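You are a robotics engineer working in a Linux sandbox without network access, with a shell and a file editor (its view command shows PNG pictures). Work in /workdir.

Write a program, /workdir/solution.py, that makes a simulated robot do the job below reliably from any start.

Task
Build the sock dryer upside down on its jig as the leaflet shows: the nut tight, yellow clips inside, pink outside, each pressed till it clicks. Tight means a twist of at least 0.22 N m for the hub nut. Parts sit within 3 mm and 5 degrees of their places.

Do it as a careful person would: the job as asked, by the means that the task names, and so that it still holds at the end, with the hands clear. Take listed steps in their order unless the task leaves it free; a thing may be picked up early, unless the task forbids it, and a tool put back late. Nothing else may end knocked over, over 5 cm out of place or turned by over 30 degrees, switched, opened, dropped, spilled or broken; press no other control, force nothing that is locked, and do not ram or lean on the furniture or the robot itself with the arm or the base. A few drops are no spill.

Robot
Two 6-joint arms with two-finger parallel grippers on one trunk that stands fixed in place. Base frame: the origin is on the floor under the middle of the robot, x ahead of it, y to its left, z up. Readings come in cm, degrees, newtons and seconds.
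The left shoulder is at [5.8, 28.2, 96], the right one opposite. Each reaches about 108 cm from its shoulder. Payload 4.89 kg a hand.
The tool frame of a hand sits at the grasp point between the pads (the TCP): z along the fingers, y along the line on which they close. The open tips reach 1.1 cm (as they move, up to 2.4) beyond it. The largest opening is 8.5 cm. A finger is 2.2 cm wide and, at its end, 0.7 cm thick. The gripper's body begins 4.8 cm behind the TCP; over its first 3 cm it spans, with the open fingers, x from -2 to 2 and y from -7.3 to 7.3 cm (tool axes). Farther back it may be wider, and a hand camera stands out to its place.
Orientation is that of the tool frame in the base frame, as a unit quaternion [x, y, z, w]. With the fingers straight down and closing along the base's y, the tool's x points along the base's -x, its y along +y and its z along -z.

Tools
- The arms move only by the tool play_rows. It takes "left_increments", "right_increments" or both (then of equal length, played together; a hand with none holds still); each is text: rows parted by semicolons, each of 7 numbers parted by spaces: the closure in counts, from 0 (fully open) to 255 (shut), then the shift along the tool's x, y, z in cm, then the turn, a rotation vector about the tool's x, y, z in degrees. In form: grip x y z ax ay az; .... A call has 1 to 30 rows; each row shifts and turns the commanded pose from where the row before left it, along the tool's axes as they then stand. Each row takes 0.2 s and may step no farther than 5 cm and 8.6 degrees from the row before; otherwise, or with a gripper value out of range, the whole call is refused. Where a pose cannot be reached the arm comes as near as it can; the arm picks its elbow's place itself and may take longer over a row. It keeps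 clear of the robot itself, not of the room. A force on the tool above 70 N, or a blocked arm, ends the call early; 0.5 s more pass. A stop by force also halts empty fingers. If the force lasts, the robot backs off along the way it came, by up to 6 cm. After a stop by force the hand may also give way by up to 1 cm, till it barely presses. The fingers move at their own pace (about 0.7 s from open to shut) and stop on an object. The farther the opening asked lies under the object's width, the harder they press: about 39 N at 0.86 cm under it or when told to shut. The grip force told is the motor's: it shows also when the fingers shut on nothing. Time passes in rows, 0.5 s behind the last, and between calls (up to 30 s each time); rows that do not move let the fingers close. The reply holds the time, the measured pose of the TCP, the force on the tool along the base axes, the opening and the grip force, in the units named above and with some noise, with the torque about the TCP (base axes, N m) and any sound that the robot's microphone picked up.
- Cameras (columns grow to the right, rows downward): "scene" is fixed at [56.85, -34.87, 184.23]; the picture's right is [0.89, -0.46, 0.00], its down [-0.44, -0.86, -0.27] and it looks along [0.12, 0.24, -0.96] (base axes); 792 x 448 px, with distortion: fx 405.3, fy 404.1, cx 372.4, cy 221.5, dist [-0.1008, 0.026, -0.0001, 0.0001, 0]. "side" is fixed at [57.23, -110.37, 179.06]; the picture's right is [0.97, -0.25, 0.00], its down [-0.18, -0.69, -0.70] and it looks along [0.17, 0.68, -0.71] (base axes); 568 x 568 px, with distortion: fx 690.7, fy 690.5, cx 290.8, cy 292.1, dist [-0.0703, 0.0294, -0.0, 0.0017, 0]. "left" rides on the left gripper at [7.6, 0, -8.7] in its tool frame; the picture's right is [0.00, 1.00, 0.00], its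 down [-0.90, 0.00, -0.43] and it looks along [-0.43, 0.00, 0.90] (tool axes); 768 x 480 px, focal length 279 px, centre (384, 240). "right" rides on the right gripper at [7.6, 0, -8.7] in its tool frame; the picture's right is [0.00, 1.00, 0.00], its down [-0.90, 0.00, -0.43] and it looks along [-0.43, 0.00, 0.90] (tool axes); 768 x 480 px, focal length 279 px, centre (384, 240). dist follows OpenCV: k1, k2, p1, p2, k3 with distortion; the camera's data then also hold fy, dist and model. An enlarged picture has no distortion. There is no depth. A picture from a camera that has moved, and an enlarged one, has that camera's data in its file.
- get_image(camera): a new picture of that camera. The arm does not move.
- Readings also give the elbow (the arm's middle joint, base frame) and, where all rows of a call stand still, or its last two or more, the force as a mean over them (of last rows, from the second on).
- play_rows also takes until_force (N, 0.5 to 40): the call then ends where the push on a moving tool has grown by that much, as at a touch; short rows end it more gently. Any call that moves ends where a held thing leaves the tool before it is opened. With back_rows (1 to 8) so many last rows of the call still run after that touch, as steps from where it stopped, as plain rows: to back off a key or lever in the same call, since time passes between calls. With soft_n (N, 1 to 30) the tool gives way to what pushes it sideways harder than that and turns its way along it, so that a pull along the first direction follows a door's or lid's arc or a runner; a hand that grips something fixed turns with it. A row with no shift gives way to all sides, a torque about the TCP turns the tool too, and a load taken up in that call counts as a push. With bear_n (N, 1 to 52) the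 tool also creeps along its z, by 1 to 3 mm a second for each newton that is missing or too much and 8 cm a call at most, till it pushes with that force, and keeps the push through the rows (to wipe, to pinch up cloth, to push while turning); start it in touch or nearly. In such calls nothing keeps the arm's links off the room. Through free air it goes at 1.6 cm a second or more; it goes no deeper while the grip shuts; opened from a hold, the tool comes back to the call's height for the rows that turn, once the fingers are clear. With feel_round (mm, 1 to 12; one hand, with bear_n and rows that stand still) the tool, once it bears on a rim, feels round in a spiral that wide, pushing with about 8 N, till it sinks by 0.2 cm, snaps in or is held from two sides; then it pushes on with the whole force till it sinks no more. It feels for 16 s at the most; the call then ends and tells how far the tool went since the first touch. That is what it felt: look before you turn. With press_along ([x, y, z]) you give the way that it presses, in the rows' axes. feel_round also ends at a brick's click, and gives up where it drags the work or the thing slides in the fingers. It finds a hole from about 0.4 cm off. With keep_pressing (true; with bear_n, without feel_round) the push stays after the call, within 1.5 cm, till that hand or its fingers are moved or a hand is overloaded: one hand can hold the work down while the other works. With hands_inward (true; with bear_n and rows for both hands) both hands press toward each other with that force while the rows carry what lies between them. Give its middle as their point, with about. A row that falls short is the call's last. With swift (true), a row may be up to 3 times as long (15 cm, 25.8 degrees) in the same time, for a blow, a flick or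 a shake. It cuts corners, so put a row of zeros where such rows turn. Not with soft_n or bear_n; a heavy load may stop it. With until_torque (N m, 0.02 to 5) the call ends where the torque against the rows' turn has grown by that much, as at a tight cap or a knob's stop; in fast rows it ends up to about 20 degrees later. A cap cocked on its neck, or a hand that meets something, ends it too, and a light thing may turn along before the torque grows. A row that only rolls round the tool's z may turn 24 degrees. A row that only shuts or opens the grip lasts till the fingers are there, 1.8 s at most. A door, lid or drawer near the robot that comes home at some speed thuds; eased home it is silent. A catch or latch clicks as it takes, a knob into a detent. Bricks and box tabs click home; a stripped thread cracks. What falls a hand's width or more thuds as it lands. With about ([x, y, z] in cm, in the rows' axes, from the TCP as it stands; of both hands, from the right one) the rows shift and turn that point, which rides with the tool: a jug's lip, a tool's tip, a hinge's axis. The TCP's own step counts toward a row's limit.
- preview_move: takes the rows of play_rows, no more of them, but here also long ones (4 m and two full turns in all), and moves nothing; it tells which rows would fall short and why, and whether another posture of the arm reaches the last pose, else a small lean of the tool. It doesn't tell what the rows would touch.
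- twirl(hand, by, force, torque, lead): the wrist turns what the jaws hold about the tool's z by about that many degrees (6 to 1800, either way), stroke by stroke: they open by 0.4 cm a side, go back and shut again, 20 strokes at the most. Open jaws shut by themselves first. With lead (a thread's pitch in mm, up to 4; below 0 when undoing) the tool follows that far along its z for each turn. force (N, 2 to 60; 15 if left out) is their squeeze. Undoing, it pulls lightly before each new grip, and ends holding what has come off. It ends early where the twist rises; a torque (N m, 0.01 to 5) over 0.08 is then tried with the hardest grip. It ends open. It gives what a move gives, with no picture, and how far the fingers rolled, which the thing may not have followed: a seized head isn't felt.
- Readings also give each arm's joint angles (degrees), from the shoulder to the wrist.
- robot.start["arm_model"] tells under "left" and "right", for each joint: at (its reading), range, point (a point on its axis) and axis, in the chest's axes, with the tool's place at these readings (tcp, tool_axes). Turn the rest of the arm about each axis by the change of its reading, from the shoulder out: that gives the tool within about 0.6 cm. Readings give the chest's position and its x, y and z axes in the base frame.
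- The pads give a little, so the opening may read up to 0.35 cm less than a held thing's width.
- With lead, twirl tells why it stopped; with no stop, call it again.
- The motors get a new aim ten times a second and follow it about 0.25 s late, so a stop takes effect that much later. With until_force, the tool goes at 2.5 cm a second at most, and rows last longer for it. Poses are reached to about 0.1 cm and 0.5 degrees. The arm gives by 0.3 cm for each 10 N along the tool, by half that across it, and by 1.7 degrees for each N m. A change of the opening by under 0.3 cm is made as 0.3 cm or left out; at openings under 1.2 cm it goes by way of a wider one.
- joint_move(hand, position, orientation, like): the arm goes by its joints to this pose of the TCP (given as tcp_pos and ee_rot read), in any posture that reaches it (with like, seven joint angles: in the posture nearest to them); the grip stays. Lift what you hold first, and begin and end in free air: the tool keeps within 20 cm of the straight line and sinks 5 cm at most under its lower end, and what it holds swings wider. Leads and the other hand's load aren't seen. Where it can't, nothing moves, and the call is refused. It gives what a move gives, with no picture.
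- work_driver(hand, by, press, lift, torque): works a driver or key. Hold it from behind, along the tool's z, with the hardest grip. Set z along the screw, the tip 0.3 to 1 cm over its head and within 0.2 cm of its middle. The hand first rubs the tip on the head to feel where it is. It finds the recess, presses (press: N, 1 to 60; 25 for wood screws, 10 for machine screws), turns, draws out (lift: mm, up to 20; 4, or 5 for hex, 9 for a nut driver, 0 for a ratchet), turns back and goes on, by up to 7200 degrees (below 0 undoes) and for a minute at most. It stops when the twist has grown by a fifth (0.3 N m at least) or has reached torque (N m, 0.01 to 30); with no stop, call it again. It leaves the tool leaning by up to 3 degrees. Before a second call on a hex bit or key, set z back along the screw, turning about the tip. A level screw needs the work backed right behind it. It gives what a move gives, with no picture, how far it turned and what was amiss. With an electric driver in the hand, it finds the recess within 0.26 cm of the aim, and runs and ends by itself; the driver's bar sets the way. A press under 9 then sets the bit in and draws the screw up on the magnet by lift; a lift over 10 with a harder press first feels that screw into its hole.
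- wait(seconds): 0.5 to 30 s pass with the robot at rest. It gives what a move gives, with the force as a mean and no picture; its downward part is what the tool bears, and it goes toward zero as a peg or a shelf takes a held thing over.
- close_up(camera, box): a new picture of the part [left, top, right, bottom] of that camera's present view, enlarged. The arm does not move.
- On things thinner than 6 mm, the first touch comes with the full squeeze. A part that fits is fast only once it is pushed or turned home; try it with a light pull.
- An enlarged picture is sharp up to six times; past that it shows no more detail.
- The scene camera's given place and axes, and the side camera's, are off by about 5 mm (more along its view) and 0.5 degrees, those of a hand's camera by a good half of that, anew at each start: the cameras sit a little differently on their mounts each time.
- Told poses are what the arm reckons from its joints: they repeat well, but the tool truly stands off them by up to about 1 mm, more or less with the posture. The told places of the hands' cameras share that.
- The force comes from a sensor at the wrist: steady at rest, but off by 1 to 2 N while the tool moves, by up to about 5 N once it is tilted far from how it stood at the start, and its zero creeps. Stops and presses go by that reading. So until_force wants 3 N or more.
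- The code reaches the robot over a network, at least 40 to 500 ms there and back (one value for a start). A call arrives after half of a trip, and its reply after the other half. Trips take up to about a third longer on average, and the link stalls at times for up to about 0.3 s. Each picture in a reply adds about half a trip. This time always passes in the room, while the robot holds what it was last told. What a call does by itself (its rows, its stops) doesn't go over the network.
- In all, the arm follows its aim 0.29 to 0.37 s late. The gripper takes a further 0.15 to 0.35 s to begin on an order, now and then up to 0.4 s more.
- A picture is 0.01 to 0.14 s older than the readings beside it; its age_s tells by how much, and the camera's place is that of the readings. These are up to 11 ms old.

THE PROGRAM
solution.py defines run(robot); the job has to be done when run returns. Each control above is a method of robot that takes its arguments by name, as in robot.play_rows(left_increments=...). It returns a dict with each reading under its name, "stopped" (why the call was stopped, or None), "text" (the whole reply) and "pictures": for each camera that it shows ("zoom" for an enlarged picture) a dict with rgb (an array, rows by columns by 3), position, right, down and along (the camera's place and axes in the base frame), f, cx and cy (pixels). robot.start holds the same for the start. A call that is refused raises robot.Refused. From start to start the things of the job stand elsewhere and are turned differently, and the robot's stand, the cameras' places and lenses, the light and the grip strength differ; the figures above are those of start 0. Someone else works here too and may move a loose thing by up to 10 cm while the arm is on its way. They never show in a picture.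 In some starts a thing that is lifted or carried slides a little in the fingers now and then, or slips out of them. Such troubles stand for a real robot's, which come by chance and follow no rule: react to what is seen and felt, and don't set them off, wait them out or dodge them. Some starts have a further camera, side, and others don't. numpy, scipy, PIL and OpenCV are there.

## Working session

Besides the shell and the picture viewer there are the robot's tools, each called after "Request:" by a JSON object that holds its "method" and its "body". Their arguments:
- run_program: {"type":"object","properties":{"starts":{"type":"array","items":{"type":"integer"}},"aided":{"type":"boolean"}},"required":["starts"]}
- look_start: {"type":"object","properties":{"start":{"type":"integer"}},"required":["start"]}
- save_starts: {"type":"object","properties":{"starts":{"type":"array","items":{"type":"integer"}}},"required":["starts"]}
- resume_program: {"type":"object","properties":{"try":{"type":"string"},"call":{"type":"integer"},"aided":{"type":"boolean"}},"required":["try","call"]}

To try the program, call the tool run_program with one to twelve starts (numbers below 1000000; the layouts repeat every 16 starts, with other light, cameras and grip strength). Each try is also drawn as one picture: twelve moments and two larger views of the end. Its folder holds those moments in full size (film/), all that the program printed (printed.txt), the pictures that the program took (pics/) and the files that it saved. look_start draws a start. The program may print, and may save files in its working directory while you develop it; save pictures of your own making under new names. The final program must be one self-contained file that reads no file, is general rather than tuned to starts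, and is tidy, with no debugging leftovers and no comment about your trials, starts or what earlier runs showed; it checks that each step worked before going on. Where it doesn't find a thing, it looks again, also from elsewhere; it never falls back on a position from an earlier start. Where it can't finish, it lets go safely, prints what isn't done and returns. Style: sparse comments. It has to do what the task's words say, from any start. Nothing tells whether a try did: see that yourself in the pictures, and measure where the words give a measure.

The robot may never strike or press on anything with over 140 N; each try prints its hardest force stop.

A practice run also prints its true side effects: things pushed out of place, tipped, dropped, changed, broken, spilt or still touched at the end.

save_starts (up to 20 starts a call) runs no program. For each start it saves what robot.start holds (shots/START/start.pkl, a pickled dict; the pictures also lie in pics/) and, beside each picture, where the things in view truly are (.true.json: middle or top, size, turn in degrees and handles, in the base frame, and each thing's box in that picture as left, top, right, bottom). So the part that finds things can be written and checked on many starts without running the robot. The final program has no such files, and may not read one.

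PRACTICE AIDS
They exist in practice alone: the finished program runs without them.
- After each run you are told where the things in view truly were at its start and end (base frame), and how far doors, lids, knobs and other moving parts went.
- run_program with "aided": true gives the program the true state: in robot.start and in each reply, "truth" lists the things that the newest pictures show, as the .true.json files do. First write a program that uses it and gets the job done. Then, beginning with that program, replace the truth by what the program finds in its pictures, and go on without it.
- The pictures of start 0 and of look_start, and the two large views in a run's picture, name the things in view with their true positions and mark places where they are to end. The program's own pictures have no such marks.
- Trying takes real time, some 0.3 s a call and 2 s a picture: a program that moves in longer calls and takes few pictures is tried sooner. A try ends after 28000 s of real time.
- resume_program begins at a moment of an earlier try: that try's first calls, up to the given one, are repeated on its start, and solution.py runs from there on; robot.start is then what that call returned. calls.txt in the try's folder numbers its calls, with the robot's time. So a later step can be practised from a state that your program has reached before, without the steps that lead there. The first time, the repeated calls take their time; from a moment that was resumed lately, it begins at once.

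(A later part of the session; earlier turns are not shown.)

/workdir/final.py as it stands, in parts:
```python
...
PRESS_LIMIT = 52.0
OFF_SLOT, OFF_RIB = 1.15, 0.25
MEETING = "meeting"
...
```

Request:
{"method": "run_program", "body": {"starts": [140,141,142,143,144,145,146,147,148,149,150,151]}}

```text
start 140: the program ran to its end; ended at 1142 s after 557 calls; force stops 0; side effects: none; picture: runs/063_start140/film.png
truly, at the start (base frame, cm): dryer arm middle [68.0, 25.3, 74.7], turned 151.0 degrees; dryer arm middle [68.5, -22.4, 74.7], turned -164.0 degrees; dryer arm middle [97.1, 31.4, 74.7], turned 76.0 degrees; dryer arm middle [96.0, -27.5, 74.7], turned 66.0 degrees; dryer arm middle [67.6, 41.6, 74.7], turned 88.0 degrees; dryer arm middle [97.2, -7.7, 74.7], turned 83.0 degrees; hub nut middle [96.0, 12.1, 75.2], turned -172.0 degrees; yellow sock clip middle [80.0, 38.0, 78.0], turned -90.0 degrees; yellow sock clip middle [80.0, 32.5, 78.0], turned -90.0 degrees; yellow sock clip middle [80.0, 27.0, 78.0], turned -90.0 degrees; yellow sock clip middle [85.6, 38.0, 78.0], turned -90.0 degrees; yellow sock clip middle [85.6, 32.5, 78.0], turned -90.0 degrees; yellow sock clip middle [85.6, 27.0, 78.0], turned -90.0 degrees; pink sock clip middle [80.0, -25.0, 78.0], turned -90.0 degrees; pink sock clip middle [80.0, -30.5, 78.0], turned -90.0 degrees; pink sock clip middle [80.0, -36.0, 78.0], turned -90.0 degrees
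truly, at the end (base frame, cm): dryer arm middle [70.7, 5.4, 76.3], turned 150.0 degrees; dryer arm middle [70.7, -3.5, 76.3], turned -149.0 degrees; dryer arm middle [86.0, 5.4, 76.3], turned 30.0 degrees; dryer arm middle [78.4, -7.8, 76.3], turned -90.0 degrees; dryer arm middle [78.4, 9.7, 76.3], turned 90.0 degrees; dryer arm middle [85.9, -3.4, 76.3], turned -30.0 degrees; hub nut middle [78.3, 1.0, 78.0], turned 121.0 degrees; yellow sock clip middle [70.4, 5.6, 79.4], turned 151.0 degrees; yellow sock clip middle [78.4, 10.1, 79.4], turned -89.0 degrees; yellow sock clip middle [86.2, -3.5, 79.4], turned 150.0 degrees; yellow sock clip middle [70.5, -3.6, 79.4], turned 30.0 degrees; yellow sock clip middle [78.4, -8.1, 79.4], turned 89.0 degrees; yellow sock clip middle [86.2, 5.5, 79.4], turned -149.0 degrees; pink sock clip middle [91.1, -6.3, 79.4], turned 151.0 degrees; pink sock clip middle [78.4, -13.7, 79.4], turned 90.0 degrees; pink sock clip middle [65.6, -6.5, 79.4], turned -150.0 degrees
The dryer is built.

start 141: the program ran to its end; ended at 1130 s after 544 calls; force stops 0; side effects: none; picture: runs/063_start141/film.png
truly, at the start (base frame, cm): dryer arm middle [68.4, 17.0, 74.7], turned 173.0 degrees; dryer arm middle [73.1, -52.5, 74.7], turned -118.0 degrees; dryer arm middle [90.8, 9.5, 74.7], turned -19.0 degrees; dryer arm middle [58.9, -5.2, 74.7], turned 98.0 degrees; dryer arm middle [69.6, 27.9, 74.7], turned 72.0 degrees; dryer arm middle [97.9, -31.1, 74.7], turned 24.0 degrees; hub nut middle [85.8, 42.1, 75.2], turned 159.0 degrees; yellow sock clip middle [80.0, 33.0, 78.0], turned -90.0 degrees; yellow sock clip middle [80.0, 27.5, 78.0], turned -90.0 degrees; yellow sock clip middle [80.0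, 22.0, 78.0], turned -90.0 degrees; yellow sock clip middle [85.6, 33.0, 78.0], turned -90.0 degrees; yellow sock clip middle [85.6, 27.5, 78.0], turned -90.0 degrees; yellow sock clip middle [85.6, 22.0, 78.0], turned -90.0 degrees; pink sock clip middle [80.0, -30.0, 78.0], turned -90.0 degrees; pink sock clip middle [80.0, -35.5, 78.0], turned -90.0 degrees; pink sock clip middle [80.0, -41.0, 78.0], turned -90.0 degrees
truly, at the end (base frame, cm): dryer arm middle [70.8, 0.5, 76.3], turned 150.0 degrees; dryer arm middle [78.3, -12.7, 76.3], turned -90.0 degrees; dryer arm middle [85.9, -8.4, 76.3], turned -30.0 degrees; dryer arm middle [70.6, -8.3, 76.3], turned -151.0 degrees; dryer arm middle [86.0, 0.3, 76.3], turned 30.0 degrees; dryer arm middle [78.4, 4.9, 76.3], turned 90.0 degrees; hub nut middle [78.3, -3.9, 78.0], turned -59.0 degrees; yellow sock clip middle [70.5, 0.7, 79.4], turned 150.0 degrees; yellow sock clip middle [78.4, 5.2, 79.4], turned -89.0 degrees; yellow sock clip middle [86.2, -8.5, 79.4], turned 150.0 degrees; yellow sock clip middle [70.4, -8.4, 79.4], turned 28.0 degrees; yellow sock clip middle [78.3, -13.0, 79.4], turned 89.0 degrees; yellow sock clip middle [86.3, 0.5, 79.4], turned 30.0 degrees; pink sock clip middle [91.1, -11.3, 79.4], turned 150.0 degrees; pink sock clip middle [78.4, -18.6, 79.4], turned 90.0 degrees; pink sock clip middle [65.7, 3.5, 79.4], turned -29.0 degrees
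The dryer is built.

start 142: the program ran to its end; ended at 994 s after 487 calls; force stops 0; side effects: none; picture: runs/063_start142/film.png
truly, at the start (base frame, cm): dryer arm middle [61.3, 12.8, 74.7], turned 75.0 degrees; dryer arm middle [92.6, -37.5, 74.7], turned -65.0 degrees; dryer arm middle [72.7, 19.0, 74.7], turned -76.0 degrees; dryer arm middle [66.8, -36.9, 74.7], turned 1.0 degrees; dryer arm middle [99.0, 36.0, 74.7], turned 42.0 degrees; dryer arm middle [66.6, -58.4, 74.7], turned -72.0 degrees; hub nut middle [95.5, 16.3, 75.2], turned 1.0 degrees; yellow sock clip middle [80.0, 28.0, 78.0], turned -90.0 degrees; yellow sock clip middle [80.0, 22.5, 78.0], turned -90.0 degrees; yellow sock clip middle [80.0, 17.0, 78.0], turned -90.0 degrees; yellow sock clip middle [85.6, 28.0, 78.0], turned -90.0 degrees; yellow sock clip middle [85.6, 22.5, 78.0], turned -90.0 degrees; yellow sock clip middle [85.6, 17.0, 78.0], turned -90.0 degrees; pink sock clip middle [80.0, -35.0, 78.0], turned -90.0 degrees; pink sock clip middle [80.0, -40.5, 78.0], turned -90.0 degrees; pink sock clip middle [80.0, -46.0, 78.0], turned -90.0 degrees
truly, at the end (base frame, cm): dryer arm middle [78.4, -0.2, 76.3], turned 89.0 degrees; dryer arm middle [85.8, -13.4, 76.3], turned -30.0 degrees; dryer arm middle [70.7, -4.5, 76.3], turned 150.0 degrees; dryer arm middle [78.2, -17.8, 76.3], turned -90.0 degrees; dryer arm middle [85.9, -4.6, 76.3], turned 30.0 degrees; dryer arm middle [70.6, -13.4, 76.3], turned -149.0 degrees; hub nut middle [78.3, -9.0, 78.0], turned -158.0 degrees; yellow sock clip middle [70.4, -4.4, 79.4], turned 150.0 degrees; yellow sock clip middle [78.4, 0.1, 79.4], turned -90.0 degrees; yellow sock clip middle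 [86.1, -13.6, 79.4], turned 150.0 degrees; yellow sock clip middle [70.4, -13.6, 79.4], turned 31.0 degrees; yellow sock clip middle [78.2, -18.1, 79.4], turned 90.0 degrees; yellow sock clip middle [86.2, -4.5, 79.4], turned -150.0 degrees; pink sock clip middle [91.0, -16.4, 79.4], turned 150.0 degrees; pink sock clip middle [78.5, 5.7, 79.4], turned -91.0 degrees; pink sock clip middle [65.6, -1.6, 79.4], turned -30.0 degrees
The dryer is built.

start 143: the program ran to its end; ended at 1164 s after 541 calls; force stops 0; side effects: none; picture: runs/063_start143/film.png
truly, at the start (base frame, cm): dryer arm middle [70.2, 8.7, 74.7], turned -131.0 degrees; dryer arm middle [70.4, -30.0, 74.7], turned -71.0 degrees; dryer arm middle [73.7, 35.4, 74.7], turned 13.0 degrees; dryer arm middle [100.7, -27.2, 74.7], turned 89.0 degrees; dryer arm middle [77.0, 24.2, 74.7], turned -85.0 degrees; dryer arm middle [71.6, -47.0, 74.7], turned 21.0 degrees; hub nut middle [84.1, 45.5, 75.2], turned -4.0 degrees; yellow sock clip middle [85.0, 33.0, 78.0], turned -90.0 degrees; yellow sock clip middle [85.0, 27.5, 78.0], turned -90.0 degrees; yellow sock clip middle [85.0, 22.0, 78.0], turned -90.0 degrees; yellow sock clip middle [90.6, 33.0, 78.0], turned -90.0 degrees; yellow sock clip middle [90.6, 27.5, 78.0], turned -90.0 degrees; yellow sock clip middle [90.6, 22.0, 78.0], turned -90.0 degrees; pink sock clip middle [85.0, -30.0, 78.0], turned -90.0 degrees; pink sock clip middle [85.0, -35.5, 78.0], turned -90.0 degrees; pink sock clip middle [85.0, -41.0, 78.0], turned -90.0 degrees
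truly, at the end (base frame, cm): dryer arm middle [75.7, -8.5, 76.3], turned -150.0 degrees; dryer arm middle [75.7, 0.3, 76.3], turned 151.0 degrees; dryer arm middle [90.9, 0.4, 76.3], turned 31.0 degrees; dryer arm middle [83.3, 4.7, 76.3], turned 90.0 degrees; dryer arm middle [90.9, -8.5, 76.3], turned -30.0 degrees; dryer arm middle [83.3, -12.9, 76.3], turned -90.0 degrees; hub nut middle [83.3, -4.1, 78.0], turned -71.0 degrees; yellow sock clip middle [75.4, 0.5, 79.4], turned -29.0 degrees; yellow sock clip middle [83.3, 5.0, 79.4], turned -89.0 degrees; yellow sock clip middle [91.2, -8.6, 79.4], turned 150.0 degrees; yellow sock clip middle [75.4, -8.7, 79.4], turned 31.0 degrees; yellow sock clip middle [83.3, -13.2, 79.4], turned 90.0 degrees; yellow sock clip middle [91.1, 0.5, 79.4], turned -149.0 degrees; pink sock clip middle [96.0, 3.4, 79.4], turned 30.0 degrees; pink sock clip middle [83.2, 10.6, 79.4], turned -90.0 degrees; pink sock clip middle [70.5, 3.2, 79.4], turned -29.0 degrees
The dryer is built.

start 144: the program ran to its end; ended at 1149 s after 562 calls; force stops 0; side effects: none; picture: runs/063_start144/film.png
truly, at the start (base frame, cm): dryer arm middle [75.4, 22.4, 74.7], turned -89.0 degrees; dryer arm middle [66.2, -28.5, 74.7], turned -68.0 degrees; dryer arm middle [67.7, 7.2, 74.7], turned 31.0 degrees; dryer arm middle [68.7, -53.1, 74.7], turned -155.0 degrees; dryer arm middle [70.3, 21.4, 74.7], turned 101.0 degrees; dryer arm middle [74.7, -36.7, 74.7], turned -98.0 degrees; hub nut middle [108.1, 24.8, 75.2], turned 168.0 degrees; yellow sock clip middle [80.0, 28.0, 78.0], turned -90.0 degrees; yellow sock clip middle [80.0, 22.5, 78.0], turned -90.0 degrees; yellow sock clip middle [80.0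, 17.0, 78.0], turned -90.0 degrees; yellow sock clip middle [85.6, 28.0, 78.0], turned -90.0 degrees; yellow sock clip middle [85.6, 22.5, 78.0], turned -90.0 degrees; yellow sock clip middle [85.6, 17.0, 78.0], turned -90.0 degrees; pink sock clip middle [80.0, -35.0, 78.0], turned -90.0 degrees; pink sock clip middle [80.0, -40.5, 78.0], turned -90.0 degrees; pink sock clip middle [80.0, -46.0, 78.0], turned -90.0 degrees
truly, at the end (base frame, cm): dryer arm middle [85.8, -13.5, 76.3], turned -31.0 degrees; dryer arm middle [78.3, -17.8, 76.3], turned -90.0 degrees; dryer arm middle [70.6, -4.6, 76.3], turned 150.0 degrees; dryer arm middle [78.3, -0.3, 76.3], turned 90.0 degrees; dryer arm middle [85.8, -4.6, 76.3], turned 30.0 degrees; dryer arm middle [70.6, -13.4, 76.3], turned -150.0 degrees; hub nut middle [78.2, -9.0, 78.0], turned 19.0 degrees; yellow sock clip middle [70.3, -4.4, 79.4], turned -29.0 degrees; yellow sock clip middle [78.3, 0.1, 79.4], turned -89.0 degrees; yellow sock clip middle [86.1, -13.6, 79.4], turned 150.0 degrees; yellow sock clip middle [70.3, -13.6, 79.4], turned 29.0 degrees; yellow sock clip middle [78.3, -18.1, 79.4], turned 89.0 degrees; yellow sock clip middle [86.1, -4.4, 79.4], turned -150.0 degrees; pink sock clip middle [90.9, -16.5, 79.4], turned 149.0 degrees; pink sock clip middle [78.3, 5.7, 79.4], turned -90.0 degrees; pink sock clip middle [65.5, -1.7, 79.4], turned -29.0 degrees
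The dryer is built.

start 145: the program ran to its end; ended at 1528 s after 644 calls; force stops 0; side effects: none; picture: runs/063_start145/film.png
truly, at the start (base frame, cm): dryer arm middle [70.6, 19.6, 74.7], turned 38.0 degrees; dryer arm middle [73.7, -22.8, 74.7], turned -44.0 degrees; dryer arm middle [101.2, 44.1, 74.7], turned 94.0 degrees; dryer arm middle [100.8, -11.3, 74.7], turned -111.0 degrees; dryer arm middle [101.9, 33.9, 74.7], turned -180.0 degrees; dryer arm middle [89.0, -43.5, 74.7], turned 171.0 degrees; hub nut middle [99.0, 22.1, 75.2], turned 127.0 degrees; yellow sock clip middle [85.0, 38.0, 78.0], turned -90.0 degrees; yellow sock clip middle [85.0, 32.5, 78.0], turned -90.0 degrees; yellow sock clip middle [85.0, 27.0, 78.0], turned -90.0 degrees; yellow sock clip middle [90.6, 38.0, 78.0], turned -90.0 degrees; yellow sock clip middle [90.6, 32.5, 78.0], turned -90.0 degrees; yellow sock clip middle [90.6, 27.0, 78.0], turned -90.0 degrees; pink sock clip middle [85.0, -25.0, 78.0], turned -90.0 degrees; pink sock clip middle [85.0, -30.5, 78.0], turned -90.0 degrees; pink sock clip middle [85.0, -36.0, 78.0], turned -90.0 degrees
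truly, at the end (base frame, cm): dryer arm middle [83.4, 9.8, 76.3], turned 90.0 degrees; dryer arm middle [83.3, -7.8, 76.3], turned -90.0 degrees; dryer arm middle [91.0, 5.3, 76.3], turned 29.0 degrees; dryer arm middle [75.7, 5.5, 76.3], turned 149.0 degrees; dryer arm middle [90.9, -3.5, 76.3], turned -31.0 degrees; dryer arm middle [75.7, -3.3, 76.3], turned -150.0 degrees; hub nut middle [83.3, 1.1, 78.0], turned 26.0 degrees; yellow sock clip middle [75.4, -3.5, 79.4], turned 30.0 degrees; yellow sock clip middle [83.4, 10.2, 79.4], turned -90.0 degrees; yellow sock clip middle [91.1, -3.6, 79.4], turned 149.0 degrees; yellow sock clip middle [75.5, 5.7, 79.4], turned 150.0 degrees; yellow sock clip middle [83.3, -8.1, 79.4], turned 89.0 degrees; yellow sock clip middle [91.3, 5.5, 79.4], turned 30.0 degrees; pink sock clip middle [96.2, 8.2, 79.4], turned 28.0 degrees; pink sock clip middle [83.3, -13.7, 79.4], turned 89.0 degrees; pink sock clip middle [70.6, -6.3, 79.4], turned 30.0 degrees
Trouble: the arm isn't where it was.
Trouble: the yellow clip slipped out.
Trouble: the yellow clip lay awkwardly and must be laid down anew.
The dryer is built.

start 146: the program ran to its end; ended at 1227 s after 539 calls; force stops 0; side effects: none; picture: runs/063_start146/film.png
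truly, at the start (base frame, cm): dryer arm middle [65.5, 10.4, 74.7], turned -27.0 degrees; dryer arm middle [63.8, -36.7, 74.7], turned -61.0 degrees; dryer arm middle [65.2, 3.1, 74.7], turned -3.0 degrees; dryer arm middle [67.0, -57.1, 74.7], turned -65.0 degrees; dryer arm middle [76.0, 30.4, 74.7], turned -90.0 degrees; dryer arm middle [84.3, -58.8, 74.7], turned -177.0 degrees; hub nut middle [96.3, -30.9, 75.2], turned -97.0 degrees; yellow sock clip middle [80.0, 23.0, 78.0], turned -90.0 degrees; yellow sock clip middle [80.0, 17.5, 78.0], turned -90.0 degrees; yellow sock clip middle [80.0, 12.0, 78.0], turned -90.0 degrees; yellow sock clip middle [85.6, 23.0, 78.0], turned -90.0 degrees; yellow sock clip middle [85.6, 17.5, 78.0], turned -90.0 degrees; yellow sock clip middle [85.6, 12.0, 78.0], turned -90.0 degrees; pink sock clip middle [80.0, -40.0, 78.0], turned -90.0 degrees; pink sock clip middle [80.0, -45.5, 78.0], turned -90.0 degrees; pink sock clip middle [80.0, -51.0, 78.0], turned -90.0 degrees
truly, at the end (base frame, cm): dryer arm middle [85.9, -9.5, 76.3], turned 31.0 degrees; dryer arm middle [78.4, -22.8, 76.3], turned -89.0 degrees; dryer arm middle [70.7, -9.7, 76.3], turned 150.0 degrees; dryer arm middle [70.7, -18.4, 76.3], turned -150.0 degrees; dryer arm middle [86.0, -18.4, 76.3], turned -29.0 degrees; dryer arm middle [78.3, -5.3, 76.3], turned 90.0 degrees; hub nut middle [78.3, -14.1, 78.0], turned 131.0 degrees; yellow sock clip middle [70.4, -18.6, 79.4], turned 30.0 degrees; yellow sock clip middle [86.3, -18.5, 79.4], turned 151.0 degrees; yellow sock clip middle [86.1, -9.4, 79.4], turned -149.0 degrees; yellow sock clip middle [70.4, -9.6, 79.4], turned 150.0 degrees; yellow sock clip middle [78.3, -4.9, 79.4],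 turned -90.0 degrees; yellow sock clip middle [78.4, -23.2, 79.4], turned 91.0 degrees; pink sock clip middle [90.9, -6.5, 79.4], turned -149.0 degrees; pink sock clip middle [78.2, 0.7, 79.4], turned -90.0 degrees; pink sock clip middle [65.5, -21.3, 79.4], turned 30.0 degrees
Trouble: the yellow clip slipped out.
The dryer is built.

start 147: the program ran to its end; ended at 1096 s after 560 calls; force stops 0; side effects: none; picture: runs/063_start147/film.png
truly, at the start (base frame, cm): dryer arm middle [72.7, 20.7, 74.7], turned -128.0 degrees; dryer arm middle [105.7, -39.1, 74.7], turned -27.0 degrees; dryer arm middle [64.1, 0.4, 74.7], turned -92.0 degrees; dryer arm middle [73.7, -44.2, 74.7], turned 160.0 degrees; dryer arm middle [102.4, 28.5, 74.7], turned 80.0 degrees; dryer arm middle [72.6, -28.1, 74.7], turned 107.0 degrees; hub nut middle [101.1, 13.7, 75.2], turned 108.0 degrees; yellow sock clip middle [85.0, 33.0, 78.0], turned -90.0 degrees; yellow sock clip middle [85.0, 27.5, 78.0], turned -90.0 degrees; yellow sock clip middle [85.0, 22.0, 78.0], turned -90.0 degrees; yellow sock clip middle [90.6, 33.0, 78.0], turned -90.0 degrees; yellow sock clip middle [90.6, 27.5, 78.0], turned -90.0 degrees; yellow sock clip middle [90.6, 22.0, 78.0], turned -90.0 degrees; pink sock clip middle [85.0, -30.0, 78.0], turned -90.0 degrees; pink sock clip middle [85.0, -35.5, 78.0], turned -90.0 degrees; pink sock clip middle [85.0, -41.0, 78.0], turned -90.0 degrees
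truly, at the end (base frame, cm): dryer arm middle [90.9, 0.4, 76.3], turned 30.0 degrees; dryer arm middle [83.4, 4.7, 76.3], turned 89.0 degrees; dryer arm middle [75.7, -8.5, 76.3], turned -150.0 degrees; dryer arm middle [75.7, 0.3, 76.3], turned 151.0 degrees; dryer arm middle [90.9, -8.4, 76.3], turned -30.0 degrees; dryer arm middle [83.3, -12.9, 76.3], turned -90.0 degrees; hub nut middle [83.3, -4.0, 78.0], turned -141.0 degrees; yellow sock clip middle [75.4, 0.4, 79.4], turned -29.0 degrees; yellow sock clip middle [83.4, 5.0, 79.4], turned -91.0 degrees; yellow sock clip middle [91.2, -8.6, 79.4], turned 150.0 degrees; yellow sock clip middle [75.5, -8.6, 79.4], turned 31.0 degrees; yellow sock clip middle [83.3, -13.2, 79.4], turned 90.0 degrees; yellow sock clip middle [91.2, 0.5, 79.4], turned -150.0 degrees; pink sock clip middle [96.1, -11.4, 79.4], turned -30.0 degrees; pink sock clip middle [83.3, -18.8, 79.4], turned 89.0 degrees; pink sock clip middle [70.5, 3.1, 79.4], turned -29.0 degrees
Trouble: the arm lay awkwardly and must be laid down anew.
The dryer is built.

start 148: the program ran to its end; ended at 1351 s after 588 calls; force stops 0; side effects: none; picture: runs/063_start148/film.png
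truly, at the start (base frame, cm): dryer arm middle [70.2, 23.4, 74.7], turned 69.0 degrees; dryer arm middle [64.2, -24.6, 74.7], turned -71.0 degrees; dryer arm middle [93.5, 43.4, 74.7], turned -8.0 degrees; dryer arm middle [83.5, -17.8, 74.7], turned -159.0 degrees; dryer arm middle [73.3, 39.7, 74.7], turned 74.0 degrees; dryer arm middle [68.5, -42.5, 74.7], turned 95.0 degrees; hub nut middle [106.8, 34.5, 75.2], turned -164.0 degrees; yellow sock clip middle [80.0, 38.0, 78.0], turned -90.0 degrees; yellow sock clip middle [80.0, 32.5, 78.0], turned -90.0 degrees; yellow sock clip middle [80.0, 27.0, 78.0], turned -90.0 degrees; yellow sock clip middle [85.6, 38.0, 78.0], turned -90.0 degrees; yellow sock clip middle [85.6, 32.5, 78.0], turned -90.0 degrees; yellow sock clip middle [85.6, 27.0, 78.0], turned -90.0 degrees; pink sock clip middle [80.0, -25.0, 78.0], turned -90.0 degrees; pink sock clip middle [80.0, -30.5, 78.0], turned -90.0 degrees; pink sock clip middle [80.0, -36.0, 78.0], turned -90.0 degrees
truly, at the end (base frame, cm): dryer arm middle [70.6, -3.5, 76.3], turned -149.0 degrees; dryer arm middle [78.4, -7.8, 76.3], turned -89.0 degrees; dryer arm middle [85.8, 5.4, 76.3], turned 30.0 degrees; dryer arm middle [78.2, 9.8, 76.3], turned 90.0 degrees; dryer arm middle [70.6, 5.4, 76.3], turned 151.0 degrees; dryer arm middle [85.9, -3.4, 76.3], turned -30.0 degrees; hub nut middle [78.2, 1.0, 78.0], turned -92.0 degrees; yellow sock clip middle [70.3, 5.5, 79.4], turned 150.0 degrees; yellow sock clip middle [78.4, -8.1, 79.4], turned 89.0 degrees; yellow sock clip middle [86.1, 5.6, 79.4], turned -149.0 degrees; yellow sock clip middle [70.4, -3.6, 79.4], turned 30.0 degrees; yellow sock clip middle [78.2, 10.1, 79.4], turned -89.0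 degrees; yellow sock clip middle [86.1, -3.5, 79.4], turned -30.0 degrees; pink sock clip middle [90.9, 8.4, 79.4], turned 30.0 degrees; pink sock clip middle [78.5, -13.7, 79.4], turned 91.0 degrees; pink sock clip middle [65.5, 8.3, 79.4], turned -30.0 degrees
The dryer is built.

start 149: the program ran to its end; ended at 1138 s after 557 calls; force stops 0; side effects: none; picture: runs/063_start149/film.png
truly, at the start (base frame, cm): dryer arm middle [71.7, 7.8, 74.7], turned 54.0 degrees; dryer arm middle [111.1, -32.5, 74.7], turned -1.0 degrees; dryer arm middle [77.2, 23.6, 74.7], turned -59.0 degrees; dryer arm middle [68.6, -27.3, 74.7], turned -95.0 degrees; dryer arm middle [74.8, 38.3, 74.7], turned -49.0 degrees; dryer arm middle [74.9, -53.0, 74.7], turned 175.0 degrees; hub nut middle [96.7, 10.2, 75.2], turned -98.0 degrees; yellow sock clip middle [85.0, 28.0, 78.0], turned -90.0 degrees; yellow sock clip middle [85.0, 22.5, 78.0], turned -90.0 degrees; yellow sock clip middle [85.0, 17.0, 78.0], turned -90.0 degrees; yellow sock clip middle [90.6, 28.0, 78.0], turned -90.0 degrees; yellow sock clip middle [90.6, 22.5, 78.0], turned -90.0 degrees; yellow sock clip middle [90.6, 17.0, 78.0], turned -90.0 degrees; pink sock clip middle [85.0, -35.0, 78.0], turned -90.0 degrees; pink sock clip middle [85.0, -40.5, 78.0], turned -90.0 degrees; pink sock clip middle [85.0, -46.0, 78.0], turned -90.0 degrees
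truly, at the end (base frame, cm): dryer arm middle [75.7, -4.7, 76.3], turned 151.0 degrees; dryer arm middle [83.2, -0.3, 76.3], turned 91.0 degrees; dryer arm middle [90.9, -13.4, 76.3], turned -30.0 degrees; dryer arm middle [83.4, -17.8, 76.3], turned -89.0 degrees; dryer arm middle [90.9, -4.7, 76.3], turned 30.0 degrees; dryer arm middle [75.7, -13.5, 76.3], turned -149.0 degrees; hub nut middle [83.3, -9.0, 78.0], turned 102.0 degrees; yellow sock clip middle [75.4, -4.6, 79.4], turned -29.0 degrees; yellow sock clip middle [91.2, -13.6, 79.4], turned 150.0 degrees; yellow sock clip middle [91.2, -4.5, 79.4], turned -150.0 degrees; yellow sock clip middle [75.4, -13.6, 79.4], turned 31.0 degrees; yellow sock clip middle [83.4, -18.1, 79.4], turned 92.0 degrees; yellow sock clip middle [83.1, 0.1, 79.4], turned -88.0 degrees; pink sock clip middle [96.1, -1.8, 79.4], turned 31.0 degrees; pink sock clip middle [83.1, 5.7, 79.4], turned -89.0 degrees; pink sock clip middle [70.5, -1.8, 79.4], turned -30.0 degrees
The dryer is built.

start 150: the program ran to its end; ended at 1115 s after 543 calls; force stops 0; side effects: none; picture: runs/063_start150/film.png
truly, at the start (base frame, cm): dryer arm middle [101.5, 32.5, 74.7], turned 69.0 degrees; dryer arm middle [64.3, -32.5, 74.7], turned -109.0 degrees; dryer arm middle [64.7, 33.1, 74.7], turned 66.0 degrees; dryer arm middle [73.3, -25.7, 74.7], turned 80.0 degrees; dryer arm middle [72.2, 31.3, 74.7], turned 80.0 degrees; dryer arm middle [60.2, -1.6, 74.7], turned 95.0 degrees; hub nut middle [95.0, 17.7, 75.2], turned -129.0 degrees; yellow sock clip middle [80.0, 38.0, 78.0], turned -90.0 degrees; yellow sock clip middle [80.0, 32.5, 78.0], turned -90.0 degrees; yellow sock clip middle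 [80.0, 27.0, 78.0], turned -90.0 degrees; yellow sock clip middle [85.6, 38.0, 78.0], turned -90.0 degrees; yellow sock clip middle [85.6, 32.5, 78.0], turned -90.0 degrees; yellow sock clip middle [85.6, 27.0, 78.0], turned -90.0 degrees; pink sock clip middle [80.0, -25.0, 78.0], turned -90.0 degrees; pink sock clip middle [80.0, -30.5, 78.0], turned -90.0 degrees; pink sock clip middle [80.0, -36.0, 78.0], turned -90.0 degrees
truly, at the end (base frame, cm): dryer arm middle [85.9, 5.4, 76.3], turned 31.0 degrees; dryer arm middle [78.4, -7.8, 76.3], turned -89.0 degrees; dryer arm middle [70.8, -3.4, 76.3], turned -150.0 degrees; dryer arm middle [86.0, -3.4, 76.3], turned -30.0 degrees; dryer arm middle [70.7, 5.4, 76.3], turned 151.0 degrees; dryer arm middle [78.3, 9.8, 76.3], turned 91.0 degrees; hub nut middle [78.4, 1.0, 78.0], turned 75.0 degrees; yellow sock clip middle [70.4, 5.5, 79.4], turned 150.0 degrees; yellow sock clip middle [78.3, 10.1, 79.4], turned -89.0 degrees; yellow sock clip middle [86.2, -3.5, 79.4], turned 150.0 degrees; yellow sock clip middle [70.5, -3.6, 79.4], turned 31.0 degrees; yellow sock clip middle [78.4, -8.1, 79.4], turned 91.0 degrees; yellow sock clip middle [86.2, 5.6, 79.4], turned -150.0 degrees; pink sock clip middle [91.1, -6.3, 79.4], turned 150.0 degrees; pink sock clip middle [78.4, -13.7, 79.4], turned 90.0 degrees; pink sock clip middle [65.5, 8.2, 79.4], turned -30.0 degrees
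The dryer is built.

start 151: the program ran to its end; ended at 1032 s after 470 calls; force stops 0; side effects: none; picture: runs/063_start151/film.png
truly, at the start (base frame, cm): dryer arm middle [66.4, 31.0, 74.7], turned 76.0 degrees; dryer arm middle [73.5, -27.3, 74.7], turned 80.0 degrees; dryer arm middle [59.9, 33.2, 74.7], turned -90.0 degrees; dryer arm middle [92.1, -24.2, 74.7], turned -100.0 degrees; dryer arm middle [66.2, 17.1, 74.7], turned -150.0 degrees; dryer arm middle [65.7, -28.0, 74.7], turned -69.0 degrees; hub nut middle [82.0, 47.2, 75.2], turned -93.0 degrees; yellow sock clip middle [80.0, 38.0, 78.0], turned -90.0 degrees; yellow sock clip middle [80.0, 32.5, 78.0], turned -90.0 degrees; yellow sock clip middle [80.0, 27.0, 78.0], turned -90.0 degrees; yellow sock clip middle [85.6, 38.0, 78.0], turned -90.0 degrees; yellow sock clip middle [85.6, 32.5, 78.0], turned -90.0 degrees; yellow sock clip middle [85.6, 27.0, 78.0], turned -90.0 degrees; pink sock clip middle [80.0, -25.0, 78.0], turned -90.0 degrees; pink sock clip middle [80.0, -30.5, 78.0], turned -90.0 degrees; pink sock clip middle [80.0, -36.0, 78.0], turned -90.0 degrees
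truly, at the end (base frame, cm): dryer arm middle [85.8, -3.4, 76.3], turned -30.0 degrees; dryer arm middle [70.6, 5.4, 76.3], turned 151.0 degrees; dryer arm middle [70.7, -3.3, 76.3], turned -150.0 degrees; dryer arm middle [78.3, 9.8, 76.3], turned 90.0 degrees; dryer arm middle [85.9, 5.4, 76.3], turned 30.0 degrees; dryer arm middle [78.2, -7.8, 76.3], turned -91.0 degrees; hub nut middle [78.3, 1.1, 78.0], turned -166.0 degrees; yellow sock clip middle [70.4, 5.6, 79.4], turned 150.0 degrees; yellow sock clip middle [78.3, 10.1, 79.4], turned -90.0 degrees; yellow sock clip middle [86.1, -3.6, 79.4], turned 149.0 degrees; yellow sock clip middle [70.4, -3.5, 79.4], turned 31.0 degrees; yellow sock clip middle [78.2, -8.1, 79.4], turned 89.0 degrees; yellow sock clip middle [86.2, 5.6, 79.4], turned -150.0 degrees; pink sock clip middle [91.0, 8.4, 79.4], turned 31.0 degrees; pink sock clip middle [78.0, -13.7, 79.4], turned 89.0 degrees; pink sock clip middle [65.6, -6.3, 79.4], turned 31.0 degrees
The dryer is built.
```

```bash
cd /workdir && md5sum solution.py && python3 ends.py runs/063_start* && ls runs/063_start151 && cat runs/063_start151/printed.txt && cat ends.py && cat before.py
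```

```text
d1dead6f55bb0dcc77707b81e41ac25f  solution.py
calls.txt
film
film.png
pics
printed.txt
solution.py
The dryer is built.
import sys,glob,re
from PIL import Image,ImageDraw
ds=sys.argv[1:]; W=320
M=Image.new('RGB',(W*4,W*((len(ds)+3)//4)))
for k,d in enumerate(ds):
    f=sorted(glob.glob(d+'/pics/*zoom*.png'),key=lambda f:int(f.split('/')[-1].split('_')[0]))[-1]
    im=Image.open(f).convert('RGB'); s=min(im.size); im=im.crop(((im.width-s)//2,(im.height-s)//2,(im.width+s)//2,(im.height+s)//2)).resize((W,W),Image.LANCZOS)
    ImageDraw.Draw(im).text((4,4),d.split('/')[-1],fill=(255,255,0)); M.paste(im,((k%4)*W,(k//4)*W))
M.save('v/s.png')
"""pictures taken just before each recovery of a tidy try"""
import sys,glob,os,subprocess
run=sys.argv[1]
calls=[l.split() for l in open(run+'/calls.txt')]
pics=sorted(int(os.path.basename(f).split('_')[0]) for f in glob.glob(run+'/pics/*.png') if not os.path.basename(f).startswith('000'))
shots=[i for i,c in enumerate(calls) if c[3] in('get_image','close_up')]
for i,c in enumerate(calls[:-6]):
    if c[3]=='wait' and not any(x[3] in('wait','twirl') for x in calls[i-4:i]):
        k=sum(s<i for s in shots); print(c[0],c[1],'pics',pics[k-3:k+1],len(shots),len(pics))
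```

View /workdir/v/s.png

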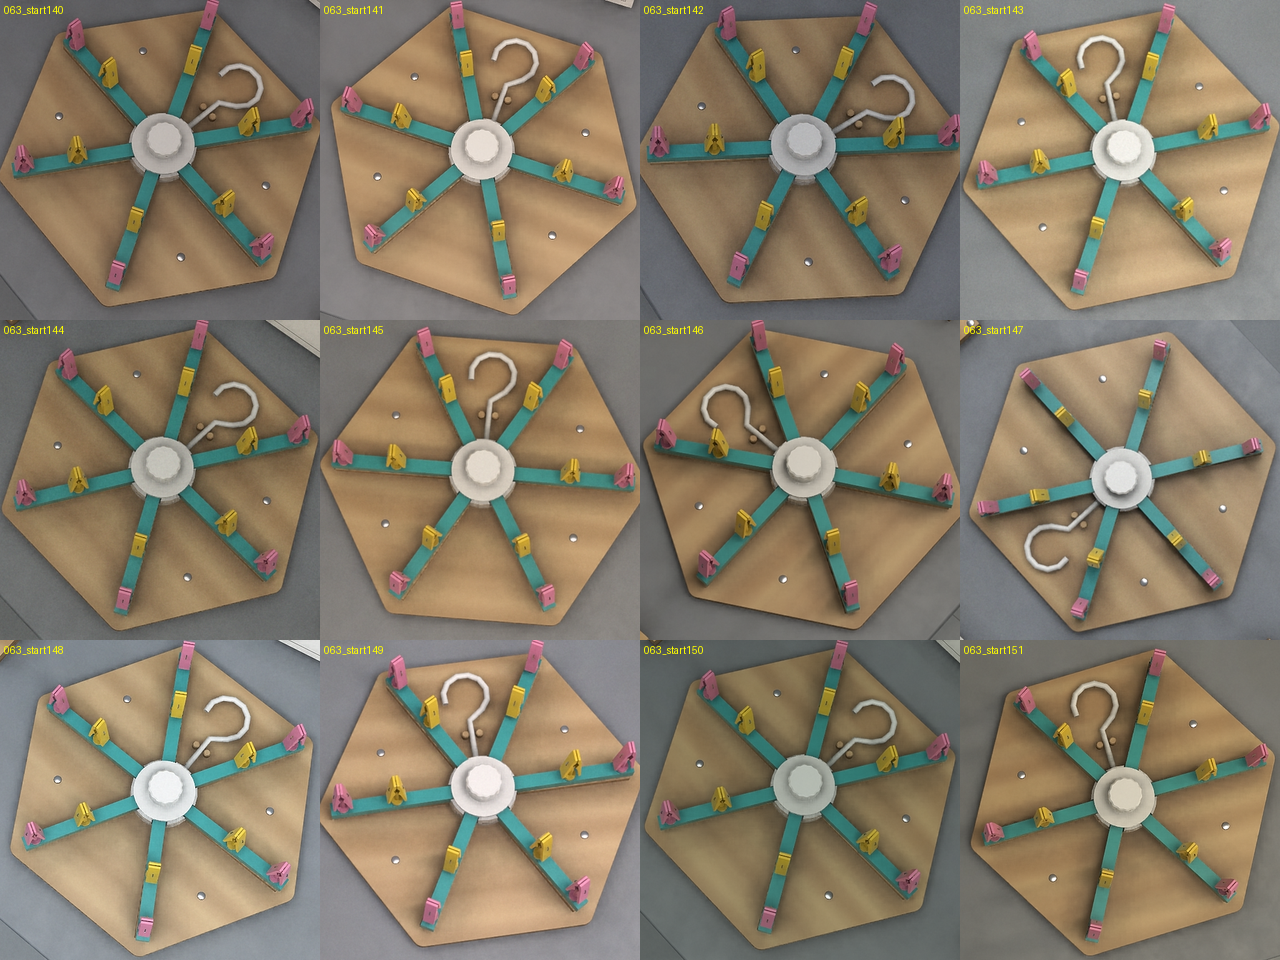

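```bash
cd /workdir && cat > /tmp/m.py <<'E'
import numpy as np
D={140:((78.3,1.0),[(91.1,-6.3,151),(78.4,-13.7,90),(65.6,-6.5,-150)]),
141:((78.3,-3.9),[(91.1,-11.3,150),(78.4,-18.6,90),(65.7,3.5,-29)]),
142:((78.3,-9.0),[(91.0,-16.4,150),(78.5,5.7,-91),(65.6,-1.6,-30)]),
143:((83.3,-4.1),[(96.0,3.4,30),(83.2,10.6,-90),(70.5,3.2,-29)]),
144:((78.2,-9.0),[(90.9,-16.5,149),(78.3,5.7,-90),(65.5,-1.7,-29)]),
145:((83.3,1.1),[(96.2,8.2,28),(83.3,-13.7,89),(70.6,-6.3,30)]),
146:((78.3,-14.1),[(90.9,-6.5,-149),(78.2,0.7,-90),(65.5,-21.3,30)]),
147:((83.3,-4.0),[(96.1,-11.4,-30),(83.3,-18.8,89),(70.5,3.1,-29)]),
148:((78.2,1.0),[(90.9,8.4,30),(78.5,-13.7,91),(65.5,8.3,-30)]),
149:((83.3,-9.0),[(96.1,-1.8,31),(83.1,5.7,-89),(70.5,-1.8,-30)]),
150:((78.4,1.0),[(91.1,-6.3,150),(78.4,-13.7,90),(65.5,8.2,-30)]),
151:((78.3,1.1),[(91.0,8.4,31),(78.0,-13.7,89),(65.6,-6.3,31)])}
for s,(h,P) in D.items():
    c=np.array([78.28+5*round((h[0]-78.28)/5),1+5*round((h[1]-1)/5)]); out=[]
    for x,y,t in P:
        v=np.array([x,y])-c; a=np.radians(30+60*round((np.degrees(np.arctan2(v[1],v[0]))-30)/60))
        out.append((round(10*np.linalg.norm(v-14.72*np.array([np.cos(a),np.sin(a)])),1),round((t-np.degrees(a)+90)%180-90)))
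    print(s,[(float(a),b) for a,b in out])
E
python3 /tmp/m.py; for s in 145 146 147; do echo $s; python3 before.py runs/063_start$s; done; cat mont.py
```

```text
140 [(0.9, 1), (1.2, 0), (1.6, 0)]
141 [(0.9, 0), (1.7, 0), (2.2, 1)]
142 [(0.5, 0), (2.2, -1), (0.8, 0)]
143 [(0.5, 0), (1.4, 0), (1.6, 1)]
144 [(1.9, -1), (0.3, 0), (0.7, 1)]
145 [(2.3, -2), (0.3, -1), (0.9, 0)]
146 [(1.9, 1), (0.8, 0), (0.7, 0)]
147 [(0.8, 0), (0.8, -1), (2.6, 1)]
148 [(1.3, 0), (2.2, 1), (0.7, 0)]
149 [(1.8, 1), (1.8, 1), (1.6, 0)]
150 [(0.9, 0), (1.2, 0), (1.6, 0)]
151 [(0.5, 1), (2.8, -1), (0.9, 1)]
145
154 308.9 pics [176, 183, 185, 190] 154 154
372 919.9 pics [397, 412, 415, 424] 154 154
393 976.9 pics [430, 432, 434, 448] 154 154
398 989.4 pics [430, 432, 434, 448] 154 154
146
228 583.6 pics [248, 260, 263, 272] 130 130
147
131 216.0 pics [139, 147, 149, 163] 127 127
import sys,cv2,numpy as np,glob,os
d=sys.argv[1];w=int(os.environ.get('W',420));cols=int(os.environ.get('C',3))
ims=[]
for n in sys.argv[2:]:
    for f in sorted(glob.glob(f'{d}/pics/{int(n):03d}_*.png')):
        im=cv2.imread(f);h=int(w*0.625);im=cv2.resize(im,(w,int(w*im.shape[0]/im.shape[1])),interpolation=cv2.INTER_AREA)
        c=np.zeros((max(h,1),w,3),np.uint8);im=im if im.shape[0]<=h else cv2.resize(im,(int(w*h/im.shape[0]),h),interpolation=cv2.INTER_AREA);c[:im.shape[0],:im.shape[1]]=im
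        cv2.putText(c,os.path.basename(f)[:-4],(3,14),0,0.5,(0,255,255),1);ims.append(c)
while len(ims)%cols: ims.append(ims[0]*0)
cv2.imwrite('v/m.png',np.vstack([np.hstack(ims[i:i+cols]) for i in range(0,len(ims),cols)]))
```

```bash
cd /workdir && cp solution.py final_063.py && sed -i 's/^OFF_SLOT, OFF_RIB = 1.15, 0.25/OFF_SLOT, OFF_RIB = 1.15, 0.2/' src/g_job.py && python3 fin.py && cp final.py solution.py && python3 -m py_compile solution.py && diff final_063.py solution.py; md5sum solution.py
```

```text
lines 2148 once: ['Exception', 'callable', 'map', 'next', 'run', 'str'] longest 127 over 130: 0
1630c1630
< OFF_SLOT, OFF_RIB = 1.15, 0.25
---
> OFF_SLOT, OFF_RIB = 1.15, 0.2
3a0cf0477a88ddf18cb77b427a35eb07  solution.py
```

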